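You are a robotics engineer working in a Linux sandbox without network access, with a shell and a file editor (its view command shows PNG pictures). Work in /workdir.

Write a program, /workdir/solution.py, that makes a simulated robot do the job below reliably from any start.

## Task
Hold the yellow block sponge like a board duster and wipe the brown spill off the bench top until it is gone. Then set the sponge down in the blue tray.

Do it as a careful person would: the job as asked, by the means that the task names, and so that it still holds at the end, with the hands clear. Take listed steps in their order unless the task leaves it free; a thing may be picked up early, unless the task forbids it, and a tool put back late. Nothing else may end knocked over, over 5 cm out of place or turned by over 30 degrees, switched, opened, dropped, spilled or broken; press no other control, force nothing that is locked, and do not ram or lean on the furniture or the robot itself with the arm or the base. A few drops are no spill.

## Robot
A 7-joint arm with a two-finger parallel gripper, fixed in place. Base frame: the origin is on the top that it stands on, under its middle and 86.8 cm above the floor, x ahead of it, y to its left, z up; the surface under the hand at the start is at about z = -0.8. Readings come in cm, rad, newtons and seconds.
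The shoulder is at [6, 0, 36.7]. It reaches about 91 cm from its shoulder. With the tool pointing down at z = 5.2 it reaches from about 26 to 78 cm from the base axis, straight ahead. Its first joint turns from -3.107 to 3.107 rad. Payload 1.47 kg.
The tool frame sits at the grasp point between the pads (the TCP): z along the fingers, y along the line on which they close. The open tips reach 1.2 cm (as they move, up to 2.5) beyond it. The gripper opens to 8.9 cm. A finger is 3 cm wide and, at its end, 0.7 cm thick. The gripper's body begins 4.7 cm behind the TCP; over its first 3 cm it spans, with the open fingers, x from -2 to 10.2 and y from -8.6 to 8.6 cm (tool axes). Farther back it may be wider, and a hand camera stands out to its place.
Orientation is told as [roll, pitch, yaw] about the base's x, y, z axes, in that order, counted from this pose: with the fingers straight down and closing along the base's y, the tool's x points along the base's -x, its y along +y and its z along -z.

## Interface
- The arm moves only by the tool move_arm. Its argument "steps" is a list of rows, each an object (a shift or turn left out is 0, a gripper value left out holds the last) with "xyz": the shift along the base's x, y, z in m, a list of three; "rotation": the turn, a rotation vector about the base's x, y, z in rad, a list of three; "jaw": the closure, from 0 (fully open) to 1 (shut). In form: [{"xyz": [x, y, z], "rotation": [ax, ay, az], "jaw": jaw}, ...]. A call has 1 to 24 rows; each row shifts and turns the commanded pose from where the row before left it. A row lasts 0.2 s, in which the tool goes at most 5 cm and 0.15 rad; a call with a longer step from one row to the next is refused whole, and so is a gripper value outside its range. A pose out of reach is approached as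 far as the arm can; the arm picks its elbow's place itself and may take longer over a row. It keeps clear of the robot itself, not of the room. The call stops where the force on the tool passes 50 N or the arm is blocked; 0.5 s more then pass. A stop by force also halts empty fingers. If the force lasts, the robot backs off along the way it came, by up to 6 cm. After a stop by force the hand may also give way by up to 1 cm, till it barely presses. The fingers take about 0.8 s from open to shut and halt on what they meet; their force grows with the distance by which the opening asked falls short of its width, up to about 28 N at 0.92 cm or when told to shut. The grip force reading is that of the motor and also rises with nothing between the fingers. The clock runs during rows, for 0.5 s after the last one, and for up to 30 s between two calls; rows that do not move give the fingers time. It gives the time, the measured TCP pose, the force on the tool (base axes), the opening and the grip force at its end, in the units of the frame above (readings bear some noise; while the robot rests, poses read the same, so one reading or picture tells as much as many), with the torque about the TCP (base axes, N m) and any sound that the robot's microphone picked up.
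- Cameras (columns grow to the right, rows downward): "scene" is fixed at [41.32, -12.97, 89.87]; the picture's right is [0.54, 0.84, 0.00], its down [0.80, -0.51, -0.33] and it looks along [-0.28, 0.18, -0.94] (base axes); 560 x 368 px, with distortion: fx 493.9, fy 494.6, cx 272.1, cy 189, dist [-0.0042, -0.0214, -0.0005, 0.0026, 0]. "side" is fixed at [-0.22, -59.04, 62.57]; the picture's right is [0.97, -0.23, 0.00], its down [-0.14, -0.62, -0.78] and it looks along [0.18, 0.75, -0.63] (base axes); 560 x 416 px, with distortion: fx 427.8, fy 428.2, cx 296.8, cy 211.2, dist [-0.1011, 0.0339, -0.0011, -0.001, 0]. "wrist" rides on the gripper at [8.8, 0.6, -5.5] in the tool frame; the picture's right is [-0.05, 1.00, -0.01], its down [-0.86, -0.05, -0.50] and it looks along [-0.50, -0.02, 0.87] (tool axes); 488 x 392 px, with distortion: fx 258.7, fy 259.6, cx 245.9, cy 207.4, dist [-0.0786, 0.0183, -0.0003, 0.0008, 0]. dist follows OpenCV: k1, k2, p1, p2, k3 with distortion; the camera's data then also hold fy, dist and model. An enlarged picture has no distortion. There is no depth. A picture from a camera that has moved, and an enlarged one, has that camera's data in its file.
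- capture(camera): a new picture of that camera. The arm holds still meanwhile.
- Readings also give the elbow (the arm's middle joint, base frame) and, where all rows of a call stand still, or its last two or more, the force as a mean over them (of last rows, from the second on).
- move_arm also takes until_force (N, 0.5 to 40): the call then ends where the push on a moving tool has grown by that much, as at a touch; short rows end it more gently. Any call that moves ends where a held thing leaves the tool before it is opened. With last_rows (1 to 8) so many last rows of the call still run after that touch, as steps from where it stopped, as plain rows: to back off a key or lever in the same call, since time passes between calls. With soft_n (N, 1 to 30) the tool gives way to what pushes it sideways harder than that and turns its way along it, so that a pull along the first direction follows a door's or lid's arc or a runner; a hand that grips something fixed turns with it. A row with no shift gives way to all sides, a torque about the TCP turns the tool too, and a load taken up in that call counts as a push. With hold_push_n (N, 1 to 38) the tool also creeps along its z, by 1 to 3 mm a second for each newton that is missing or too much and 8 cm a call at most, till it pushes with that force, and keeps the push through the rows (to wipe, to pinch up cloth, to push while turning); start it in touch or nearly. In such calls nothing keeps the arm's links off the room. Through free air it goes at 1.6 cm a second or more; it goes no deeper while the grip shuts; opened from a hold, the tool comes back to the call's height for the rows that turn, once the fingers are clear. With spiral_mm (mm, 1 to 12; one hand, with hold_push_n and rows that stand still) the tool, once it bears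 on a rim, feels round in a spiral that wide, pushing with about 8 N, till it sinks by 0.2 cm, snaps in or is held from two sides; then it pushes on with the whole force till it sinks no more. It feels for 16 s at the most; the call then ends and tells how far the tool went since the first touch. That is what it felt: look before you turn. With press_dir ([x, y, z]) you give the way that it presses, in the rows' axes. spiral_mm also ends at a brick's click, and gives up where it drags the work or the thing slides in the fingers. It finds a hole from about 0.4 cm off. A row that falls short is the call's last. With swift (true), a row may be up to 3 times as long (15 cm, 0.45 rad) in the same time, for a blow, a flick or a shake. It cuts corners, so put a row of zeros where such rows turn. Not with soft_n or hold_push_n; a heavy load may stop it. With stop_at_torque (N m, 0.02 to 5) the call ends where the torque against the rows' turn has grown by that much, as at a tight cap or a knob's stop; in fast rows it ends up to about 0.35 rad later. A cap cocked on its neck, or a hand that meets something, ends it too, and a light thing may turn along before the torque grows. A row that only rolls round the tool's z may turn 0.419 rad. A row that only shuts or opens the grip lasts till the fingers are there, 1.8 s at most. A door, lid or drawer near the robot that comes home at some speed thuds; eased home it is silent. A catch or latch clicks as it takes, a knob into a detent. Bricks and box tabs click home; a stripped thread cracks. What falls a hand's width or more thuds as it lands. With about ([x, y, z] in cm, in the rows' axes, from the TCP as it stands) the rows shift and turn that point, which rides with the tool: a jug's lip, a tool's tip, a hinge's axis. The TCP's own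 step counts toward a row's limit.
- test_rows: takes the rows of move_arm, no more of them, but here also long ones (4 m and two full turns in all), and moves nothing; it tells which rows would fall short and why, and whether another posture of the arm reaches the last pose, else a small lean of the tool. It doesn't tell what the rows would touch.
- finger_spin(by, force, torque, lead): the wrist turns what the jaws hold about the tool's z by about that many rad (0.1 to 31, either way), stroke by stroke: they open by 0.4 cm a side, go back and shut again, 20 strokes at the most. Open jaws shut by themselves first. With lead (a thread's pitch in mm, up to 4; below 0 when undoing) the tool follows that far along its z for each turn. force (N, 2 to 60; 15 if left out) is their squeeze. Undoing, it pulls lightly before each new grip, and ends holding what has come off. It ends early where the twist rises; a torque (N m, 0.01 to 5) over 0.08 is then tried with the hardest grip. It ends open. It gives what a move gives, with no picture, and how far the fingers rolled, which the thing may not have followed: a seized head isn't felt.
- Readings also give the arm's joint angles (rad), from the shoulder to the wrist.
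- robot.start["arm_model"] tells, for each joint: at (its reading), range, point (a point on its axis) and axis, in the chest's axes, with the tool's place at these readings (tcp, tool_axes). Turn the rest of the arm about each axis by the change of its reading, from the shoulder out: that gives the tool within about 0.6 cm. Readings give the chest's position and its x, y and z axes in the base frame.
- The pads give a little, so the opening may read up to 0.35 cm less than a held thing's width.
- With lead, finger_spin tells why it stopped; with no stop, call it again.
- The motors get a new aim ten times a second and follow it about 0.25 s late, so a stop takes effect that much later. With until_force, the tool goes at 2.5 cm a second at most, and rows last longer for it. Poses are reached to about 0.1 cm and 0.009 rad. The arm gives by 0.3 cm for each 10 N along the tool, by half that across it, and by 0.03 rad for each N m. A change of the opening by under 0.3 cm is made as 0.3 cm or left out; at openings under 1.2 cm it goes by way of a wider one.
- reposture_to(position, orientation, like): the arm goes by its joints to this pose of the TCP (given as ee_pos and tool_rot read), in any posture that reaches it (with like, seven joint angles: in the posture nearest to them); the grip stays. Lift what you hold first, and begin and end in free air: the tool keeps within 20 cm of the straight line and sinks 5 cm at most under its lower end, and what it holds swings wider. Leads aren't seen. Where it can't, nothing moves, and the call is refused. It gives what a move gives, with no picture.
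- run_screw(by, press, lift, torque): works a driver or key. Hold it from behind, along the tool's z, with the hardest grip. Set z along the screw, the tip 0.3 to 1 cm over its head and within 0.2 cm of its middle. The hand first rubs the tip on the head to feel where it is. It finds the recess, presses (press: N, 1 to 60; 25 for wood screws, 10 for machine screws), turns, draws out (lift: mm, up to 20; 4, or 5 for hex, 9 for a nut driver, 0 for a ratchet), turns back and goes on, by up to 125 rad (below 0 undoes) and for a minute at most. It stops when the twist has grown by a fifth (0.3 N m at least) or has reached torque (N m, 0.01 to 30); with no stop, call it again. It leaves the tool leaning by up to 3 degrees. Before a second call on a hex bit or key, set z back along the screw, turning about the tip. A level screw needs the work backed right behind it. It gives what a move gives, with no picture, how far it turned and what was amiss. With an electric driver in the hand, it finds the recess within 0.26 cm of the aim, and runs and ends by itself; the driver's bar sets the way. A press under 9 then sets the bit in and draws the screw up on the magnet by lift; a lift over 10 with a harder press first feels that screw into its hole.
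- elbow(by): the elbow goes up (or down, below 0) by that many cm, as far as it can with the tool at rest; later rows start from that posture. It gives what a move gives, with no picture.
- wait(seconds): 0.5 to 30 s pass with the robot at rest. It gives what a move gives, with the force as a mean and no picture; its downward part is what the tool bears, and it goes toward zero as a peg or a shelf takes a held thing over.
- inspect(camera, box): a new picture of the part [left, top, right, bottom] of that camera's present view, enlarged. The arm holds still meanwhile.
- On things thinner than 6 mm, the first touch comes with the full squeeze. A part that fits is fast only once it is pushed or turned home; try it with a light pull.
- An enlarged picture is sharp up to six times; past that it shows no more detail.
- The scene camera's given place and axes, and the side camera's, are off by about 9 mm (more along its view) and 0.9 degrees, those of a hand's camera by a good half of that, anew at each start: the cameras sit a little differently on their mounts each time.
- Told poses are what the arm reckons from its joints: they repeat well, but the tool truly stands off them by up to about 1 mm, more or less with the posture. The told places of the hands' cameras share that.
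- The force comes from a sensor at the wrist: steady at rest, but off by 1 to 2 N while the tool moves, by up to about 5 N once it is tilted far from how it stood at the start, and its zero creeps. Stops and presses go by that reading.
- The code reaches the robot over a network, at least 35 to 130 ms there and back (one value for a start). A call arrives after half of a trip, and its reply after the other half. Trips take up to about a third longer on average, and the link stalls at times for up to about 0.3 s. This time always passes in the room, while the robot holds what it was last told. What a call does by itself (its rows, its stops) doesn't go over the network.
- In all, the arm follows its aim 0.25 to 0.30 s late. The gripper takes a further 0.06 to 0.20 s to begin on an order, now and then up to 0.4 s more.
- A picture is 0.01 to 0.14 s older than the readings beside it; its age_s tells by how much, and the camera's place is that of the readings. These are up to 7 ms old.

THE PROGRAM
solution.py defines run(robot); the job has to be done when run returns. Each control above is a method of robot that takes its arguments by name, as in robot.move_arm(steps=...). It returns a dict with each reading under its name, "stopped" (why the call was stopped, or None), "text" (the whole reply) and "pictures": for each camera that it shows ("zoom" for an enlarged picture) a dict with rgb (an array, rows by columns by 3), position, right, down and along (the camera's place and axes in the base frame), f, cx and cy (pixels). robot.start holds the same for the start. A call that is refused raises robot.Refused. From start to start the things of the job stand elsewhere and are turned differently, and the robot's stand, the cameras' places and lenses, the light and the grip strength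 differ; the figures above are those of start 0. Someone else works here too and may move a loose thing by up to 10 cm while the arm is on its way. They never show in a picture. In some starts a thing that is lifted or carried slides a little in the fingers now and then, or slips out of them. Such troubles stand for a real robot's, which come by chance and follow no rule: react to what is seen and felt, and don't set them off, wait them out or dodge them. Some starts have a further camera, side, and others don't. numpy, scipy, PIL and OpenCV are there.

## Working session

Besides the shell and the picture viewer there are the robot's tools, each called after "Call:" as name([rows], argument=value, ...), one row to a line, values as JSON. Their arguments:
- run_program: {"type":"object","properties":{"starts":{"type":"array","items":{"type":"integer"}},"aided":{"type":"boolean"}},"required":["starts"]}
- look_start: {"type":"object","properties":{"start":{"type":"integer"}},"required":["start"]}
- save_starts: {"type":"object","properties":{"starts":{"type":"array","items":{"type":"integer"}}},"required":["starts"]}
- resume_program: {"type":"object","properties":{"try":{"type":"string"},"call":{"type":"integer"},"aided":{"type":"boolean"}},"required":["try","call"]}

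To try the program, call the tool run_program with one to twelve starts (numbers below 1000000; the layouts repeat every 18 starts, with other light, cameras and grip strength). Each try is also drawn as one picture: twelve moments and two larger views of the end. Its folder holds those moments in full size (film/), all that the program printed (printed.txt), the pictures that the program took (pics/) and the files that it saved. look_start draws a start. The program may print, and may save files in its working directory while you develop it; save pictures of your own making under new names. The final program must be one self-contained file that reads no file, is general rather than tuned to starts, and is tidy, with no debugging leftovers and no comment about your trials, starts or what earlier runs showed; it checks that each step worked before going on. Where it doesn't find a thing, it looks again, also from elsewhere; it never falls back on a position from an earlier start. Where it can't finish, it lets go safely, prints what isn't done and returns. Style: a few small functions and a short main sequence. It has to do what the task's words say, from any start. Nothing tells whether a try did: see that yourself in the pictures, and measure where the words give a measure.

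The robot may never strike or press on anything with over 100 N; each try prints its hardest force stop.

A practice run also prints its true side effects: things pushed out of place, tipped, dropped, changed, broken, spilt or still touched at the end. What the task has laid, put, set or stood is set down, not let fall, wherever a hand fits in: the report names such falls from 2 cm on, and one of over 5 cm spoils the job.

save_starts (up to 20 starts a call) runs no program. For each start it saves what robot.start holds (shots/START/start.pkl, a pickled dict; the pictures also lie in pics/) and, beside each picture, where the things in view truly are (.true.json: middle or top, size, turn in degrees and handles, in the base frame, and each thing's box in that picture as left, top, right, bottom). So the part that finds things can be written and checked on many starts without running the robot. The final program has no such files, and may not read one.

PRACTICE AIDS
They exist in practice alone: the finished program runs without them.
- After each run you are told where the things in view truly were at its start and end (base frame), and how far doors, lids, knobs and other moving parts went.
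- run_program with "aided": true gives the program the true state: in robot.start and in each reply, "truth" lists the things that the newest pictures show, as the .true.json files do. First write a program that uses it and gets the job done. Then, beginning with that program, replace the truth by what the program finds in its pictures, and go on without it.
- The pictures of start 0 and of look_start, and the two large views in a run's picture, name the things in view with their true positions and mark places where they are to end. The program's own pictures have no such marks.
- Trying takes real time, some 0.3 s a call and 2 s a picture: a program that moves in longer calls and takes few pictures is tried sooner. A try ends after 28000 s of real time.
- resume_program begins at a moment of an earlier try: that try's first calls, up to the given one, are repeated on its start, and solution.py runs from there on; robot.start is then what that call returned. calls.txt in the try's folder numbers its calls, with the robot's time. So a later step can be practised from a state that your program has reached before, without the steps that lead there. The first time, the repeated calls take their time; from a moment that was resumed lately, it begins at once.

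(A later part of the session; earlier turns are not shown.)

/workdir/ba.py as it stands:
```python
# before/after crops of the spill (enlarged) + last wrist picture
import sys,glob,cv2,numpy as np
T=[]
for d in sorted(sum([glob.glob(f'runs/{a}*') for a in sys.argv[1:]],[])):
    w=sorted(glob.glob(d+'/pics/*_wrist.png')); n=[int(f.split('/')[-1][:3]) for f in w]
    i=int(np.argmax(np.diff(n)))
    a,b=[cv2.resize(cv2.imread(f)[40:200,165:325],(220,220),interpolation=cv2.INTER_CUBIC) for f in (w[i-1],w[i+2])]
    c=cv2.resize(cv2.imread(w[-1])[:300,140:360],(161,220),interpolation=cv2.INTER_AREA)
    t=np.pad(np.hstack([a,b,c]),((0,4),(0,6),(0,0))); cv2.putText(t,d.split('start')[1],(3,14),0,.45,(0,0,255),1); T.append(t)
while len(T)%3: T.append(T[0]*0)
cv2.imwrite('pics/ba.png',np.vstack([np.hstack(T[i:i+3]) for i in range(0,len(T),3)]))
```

Call:
run_program(starts=[564120,687839,914089,199077])

```text
start 564120: the program ran to its end; ended at 111 s after 99 calls; force stops 0; side effects: none; picture: runs/023_start564120/film.png
truly, at the start (base frame, cm): cleaning sponge middle [44.2, 13.2, 0.7]; blue strap tray top [14.6, -18.0, -0.4], turned 51.0 degrees; cleaner spray trigger middle [52.8, -0.4, 17.2], turned to -0.0 degrees (shut 0.0, open 20.0); proofer spray trigger middle [66.3, 12.4, 17.2], turned to -0.0 degrees (shut 0.0, open 20.0); cleaner spray middle [55.2, -2.2, 10.5], turned -36.0 degrees; suede brush middle [35.3, 19.1, 0.9], turned -74.0 degrees; proofer spray middle [69.1, 11.2, 10.5], turned -24.0 degrees; blow station valve button middle [77.8, 19.8, 5.2], slid to -0.0 (shut 0.0, open 0.5); dull buckle middle [42.4, -20.9, 0.1], turned -26.0 degrees; polishing cloth middle [52.3, 39.4, -0.7], its own corners [[38.1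, 37.8, -0.7], [53.4, 25.4, -0.6], [65.9, 40.8, -0.7], [50.6, 53.2, -0.7]], 100% lying open; dull buckle middle [51.3, -22.3, 0.1], turned -32.0 degrees; dull buckle tray middle [46.4, -24.6, 1.2], turned -9.0 degrees
truly, at the end (base frame, cm): cleaning sponge middle [14.4, -18.2, 1.1]; blue strap tray top [14.6, -18.0, -0.4], turned 51.0 degrees; buckle finisher power switch middle [17.9, -31.0, 4.7], turned to -0.0 degrees (shut 0.0, open 90.0); strap tray middle [14.6, -18.0, 1.2], turned 51.0 degrees; buckle finisher timer dial middle [12.0, -36.9, 4.7], turned to -0.0 degrees (shut 0.0, open 180.0); buckle finisher lid middle [20.9, -48.4, 17.0], turned to -0.0 degrees (shut 0.0, open 100.0); buckle finisher start button middle [4.8, -45.1, 3.0], slid to -0.0 (shut 0.0, open 0.5); insole middle [-12.2, -22.5, -0.5], turned -52.0 degrees; dull buckle middle [42.4, -20.9, 0.1], turned -26.0 degrees; dull buckle middle [41.5, -26.8, 0.1], turned 11.0 degrees; dull buckle tray middle [46.4, -24.6, 1.2], turned -9.0 degrees; cleaner spray trigger middle [52.8, -0.4, 17.2], turned to -0.0 degrees (shut 0.0, open 20.0)
truly, parts that move: cleaner spray trigger turns from 0 (shut) to 20 (open) degrees: -0 at the start, -0 to -0 on the way, -0 at the end; proofer spray trigger turns from 0 (shut) to 20 (open) degrees: -0 at the start, -0 to -0 on the way, -0 at the end; blow station valve button slides from 0 (shut) to 5 (open) mm: -0 at the start, -0 to -0 on the way, -0 at the end; buckle finisher power switch turns from 0 (shut) to 90 (open) degrees: -0 at the start, -0 to -0 on the way, -0 at the end; buckle finisher timer dial turns from 0 (shut) to 180 (open) degrees: -0 at the start, -0 to -0 on the way, -0 at the end; buckle finisher lid turns from 0 (shut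) to 100 (open) degrees: -0 at the start, -0 to -0 on the way, -0 at the end; buckle finisher start button slides from 0 (shut) to 5 (open) mm: -0 at the start, -0 to -0 on the way, -0 at the end
Done: the spill is gone. The sponge lies in the tray.

start 687839: the program ran to its end; ended at 109 s after 74 calls; force stops 0; side effects: none; picture: runs/023_start687839/film.png
truly, at the start (base frame, cm): cleaning sponge middle [7.5, 28.6, 0.8]; blue strap tray top [43.4, 54.4, -0.3], turned -97.0 degrees; cleaner spray trigger middle [2.0, 45.6, 17.4], turned to -0.0 degrees (shut 0.0, open 20.0); cleaner spray middle [0.2, 48.1, 10.6], turned 126.0 degrees; proofer spray trigger middle [-15.0, 36.2, 17.4], turned to -0.0 degrees (shut 0.0, open 20.0); proofer spray middle [-14.8, 39.2, 10.6], turned 88.0 degrees; dull buckle middle [10.2, 62.4, 0.2], turned 62.0 degrees; dull buckle middle [16.1, 61.3, 0.2], turned 100.0 degrees; dull buckle tray middle [14.0, 66.3, 1.3], turned 79.0 degrees; dull buckle middle [11.8, 71.2, 0.2], turned 57.0 degrees; dull buckle middle [17.7, 70.1, 0.2], turned 91.0 degrees
truly, at the end (base frame, cm): cleaning sponge middle [43.3, 54.2, 1.2]; blue strap tray top [43.4, 54.4, -0.3], turned -97.0 degrees; strap tray middle [43.4, 54.4, 1.3], turned -97.0 degrees; buckle finisher power switch middle [38.2, 69.9, 4.8], turned to -0.0 degrees (shut 0.0, open 90.0); buckle finisher timer dial middle [44.7, 75.2, 4.8], turned to -0.0 degrees (shut 0.0, open 180.0); buckle finisher lid middle [37.0, 87.6, 17.1], turned to -0.0 degrees (shut 0.0, open 100.0); insole middle [67.9, 57.8, -0.4], turned 157.0 degrees; buckle finisher start button middle [52.6, 82.6, 3.1], slid to -0.0 (shut 0.0, open 0.5); dull buckle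 middle [16.1, 61.3, 0.2], turned 100.0 degrees; dull buckle middle [17.7, 70.1, 0.2], turned 91.0 degrees; dull buckle tray middle [14.0, 66.3, 1.3], turned 79.0 degrees; cleaner spray trigger middle [2.0, 45.6, 17.4], turned to -0.0 degrees (shut 0.0, open 20.0); dull buckle middle [10.2, 62.4, 0.2], turned 62.0 degrees
truly, parts that move: cleaner spray trigger turns from 0 (shut) to 20 (open) degrees: -0 at the start, -0 to -0 on the way, -0 at the end; proofer spray trigger turns from 0 (shut) to 20 (open) degrees: -0 at the start, -0 to -0 on the way, -0 at the end; buckle finisher power switch turns from 0 (shut) to 90 (open) degrees: -0 at the start, -0 to -0 on the way, -0 at the end; blow station valve button slides from 0 (shut) to 5 (open) mm: -0 at the start, -0 to -0 on the way, -0 at the end; buckle finisher timer dial turns from 0 (shut) to 180 (open) degrees: -0 at the start, -0 to -0 on the way, -0 at the end; buckle finisher lid turns from 0 (shut) to 100 (open) degrees: -0 at the start, -0 to -0 on the way, -0 at the end; buckle finisher start button slides from 0 (shut) to 5 (open) mm: -0 at the start, -0 to -0 on the way, -0 at the end
Done: the spill is gone. The sponge lies in the tray.

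start 914089: the program ran to its end; ended at 109 s after 73 calls; force stops 0; side effects: none; picture: runs/023_start914089/film.png
truly, at the start (base frame, cm): cleaning sponge middle [5.0, 28.2, 1.1]; blue strap tray top [51.0, 39.5, 0.0], turned -160.0 degrees; cleaner spray middle [-2.9, 48.5, 10.8], turned -166.0 degrees; dull buckle middle [4.0, 64.8, 0.4], turned 104.0 degrees; dull buckle middle [9.2, 67.9, 0.4], turned 141.0 degrees; dull buckle tray middle [4.3, 70.2, 1.6], turned 121.0 degrees; proofer spray middle [-16.8, 35.1, 10.8], turned 81.0 degrees; dull buckle middle [-0.6, 72.5, 0.4], turned 99.0 degrees; dull buckle middle [4.5, 75.6, 0.4], turned 133.0 degrees; buckle finisher power switch middle [31.5, 72.4, 5.1], turned to -0.0 degrees (shut 0.0, open 90.0); suede brush middle [23.1, 16.4, 1.3], turned 124.0 degrees; buckle finisher timer dial middle [37.4, 78.3, 5.1], turned to -0.0 degrees (shut 0.0, open 180.0)
truly, at the end (base frame, cm): cleaning sponge middle [50.7, 39.2, 1.5]; blue strap tray top [51.0, 39.5, 0.0], turned -160.0 degrees; strap tray middle [51.0, 39.5, 1.6], turned -160.0 degrees; insole middle [61.0, 63.4, -0.1], turned 173.0 degrees
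truly, parts that move: buckle finisher power switch turns from 0 (shut) to 90 (open) degrees: -0 at the start, -0 to -0 on the way, -0 at the end; buckle finisher timer dial turns from 0 (shut) to 180 (open) degrees: -0 at the start, -0 to -0 on the way, -0 at the end; cleaner spray trigger turns from 0 (shut) to 20 (open) degrees: -0 at the start, -0 to -0 on the way, -0 at the end; blow station valve button slides from 0 (shut) to 5 (open) mm: -0 at the start, -0 to -0 on the way, -0 at the end; proofer spray trigger turns from 0 (shut) to 20 (open) degrees: -0 at the start, -0 to -0 on the way, -0 at the end
Done: the spill is gone. The sponge lies in the tray.

start 199077: the program ran to its end; ended at 109 s after 71 calls; force stops 0; side effects: none; picture: runs/023_start199077/film.png
truly, at the start (base frame, cm): cleaning sponge middle [2.4, 29.3, 0.9]; blue strap tray top [50.0, 45.9, -0.2], turned 45.0 degrees; cleaner spray trigger middle [-3.8, 48.8, 17.4], turned to -0.0 degrees (shut 0.0, open 20.0); cleaner spray middle [-6.8, 48.0, 10.6], turned -166.0 degrees; buckle finisher power switch middle [25.8, 75.1, 4.9], turned to -0.0 degrees (shut 0.0, open 90.0); dull buckle middle [7.6, 67.5, 0.2], turned 133.0 degrees; dull buckle middle [2.0, 65.2, 0.2], turned 96.0 degrees; strap tray middle [50.0, 45.9, 1.4], turned 45.0 degrees; dull buckle tray middle [3.1, 70.5, 1.4], turned 113.0 degrees; suede brush middle [22.8, 13.7, 1.1], turned 138.0 degrees; buckle finisher timer dial middle [31.4, 81.4, 4.9], turned to -0.0 degrees (shut 0.0, open 180.0); dull buckle middle [4.1, 75.8, 0.2], turned 124.0 degrees; dull buckle middle [-1.4, 73.5, 0.2], turned 90.0 degrees
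truly, at the end (base frame, cm): cleaning sponge middle [49.8, 45.7, 1.3]; blue strap tray top [50.0, 45.9, -0.2], turned 45.0 degrees; strap tray middle [50.0, 45.9, 1.4], turned 45.0 degrees; insole middle [56.7, 67.3, -0.3], turned 153.0 degrees; buckle finisher power switch middle [25.8, 75.1, 4.9], turned to -0.0 degrees (shut 0.0, open 90.0)
truly, parts that move: cleaner spray trigger turns from 0 (shut) to 20 (open) degrees: -0 at the start, -0 to -0 on the way, -0 at the end; buckle finisher power switch turns from 0 (shut) to 90 (open) degrees: -0 at the start, -0 to -0 on the way, -0 at the end; buckle finisher timer dial turns from 0 (shut) to 180 (open) degrees: -0 at the start, -0 to -0 on the way, -0 at the end; proofer spray trigger turns from 0 (shut) to 20 (open) degrees: -0 at the start, -0 to -0 on the way, -0 at the end; blow station valve button slides from 0 (shut) to 5 (open) mm: -0 at the start, -0 to -0 on the way, -0 at the end
Done: the spill is gone. The sponge lies in the tray.
```

```bash
cd /workdir && python ba.py 023 && cmp solution.py final_v3.py && echo clean
```

```text
clean
```

View /workdir/pics/ba.png

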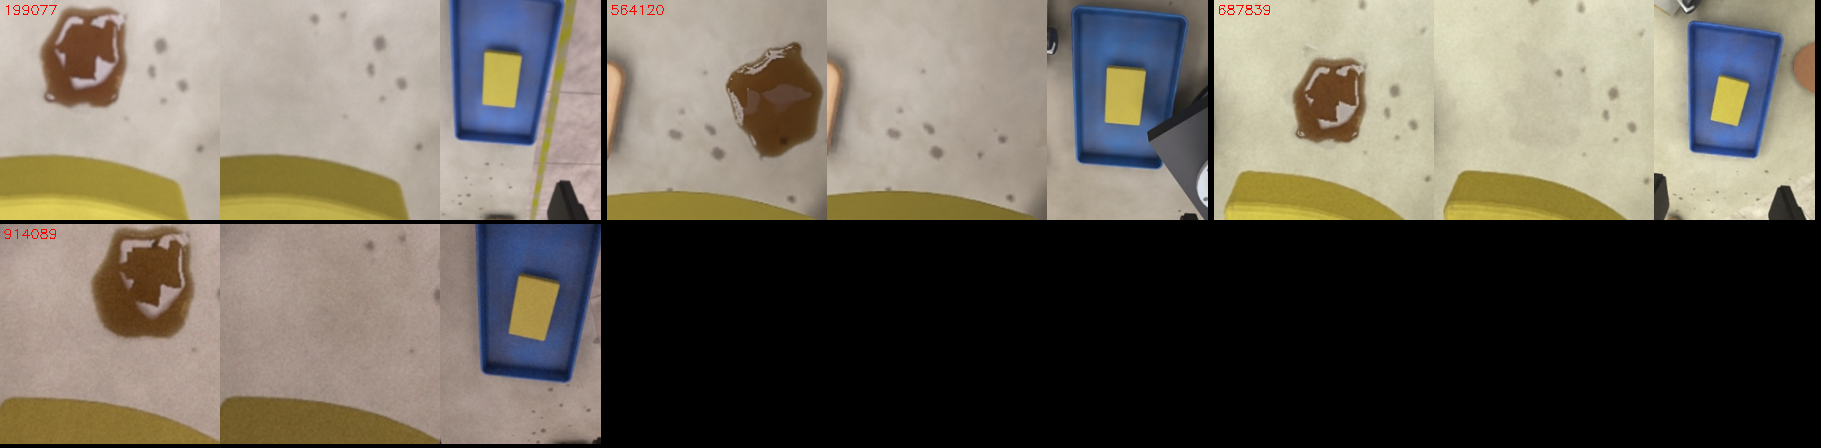

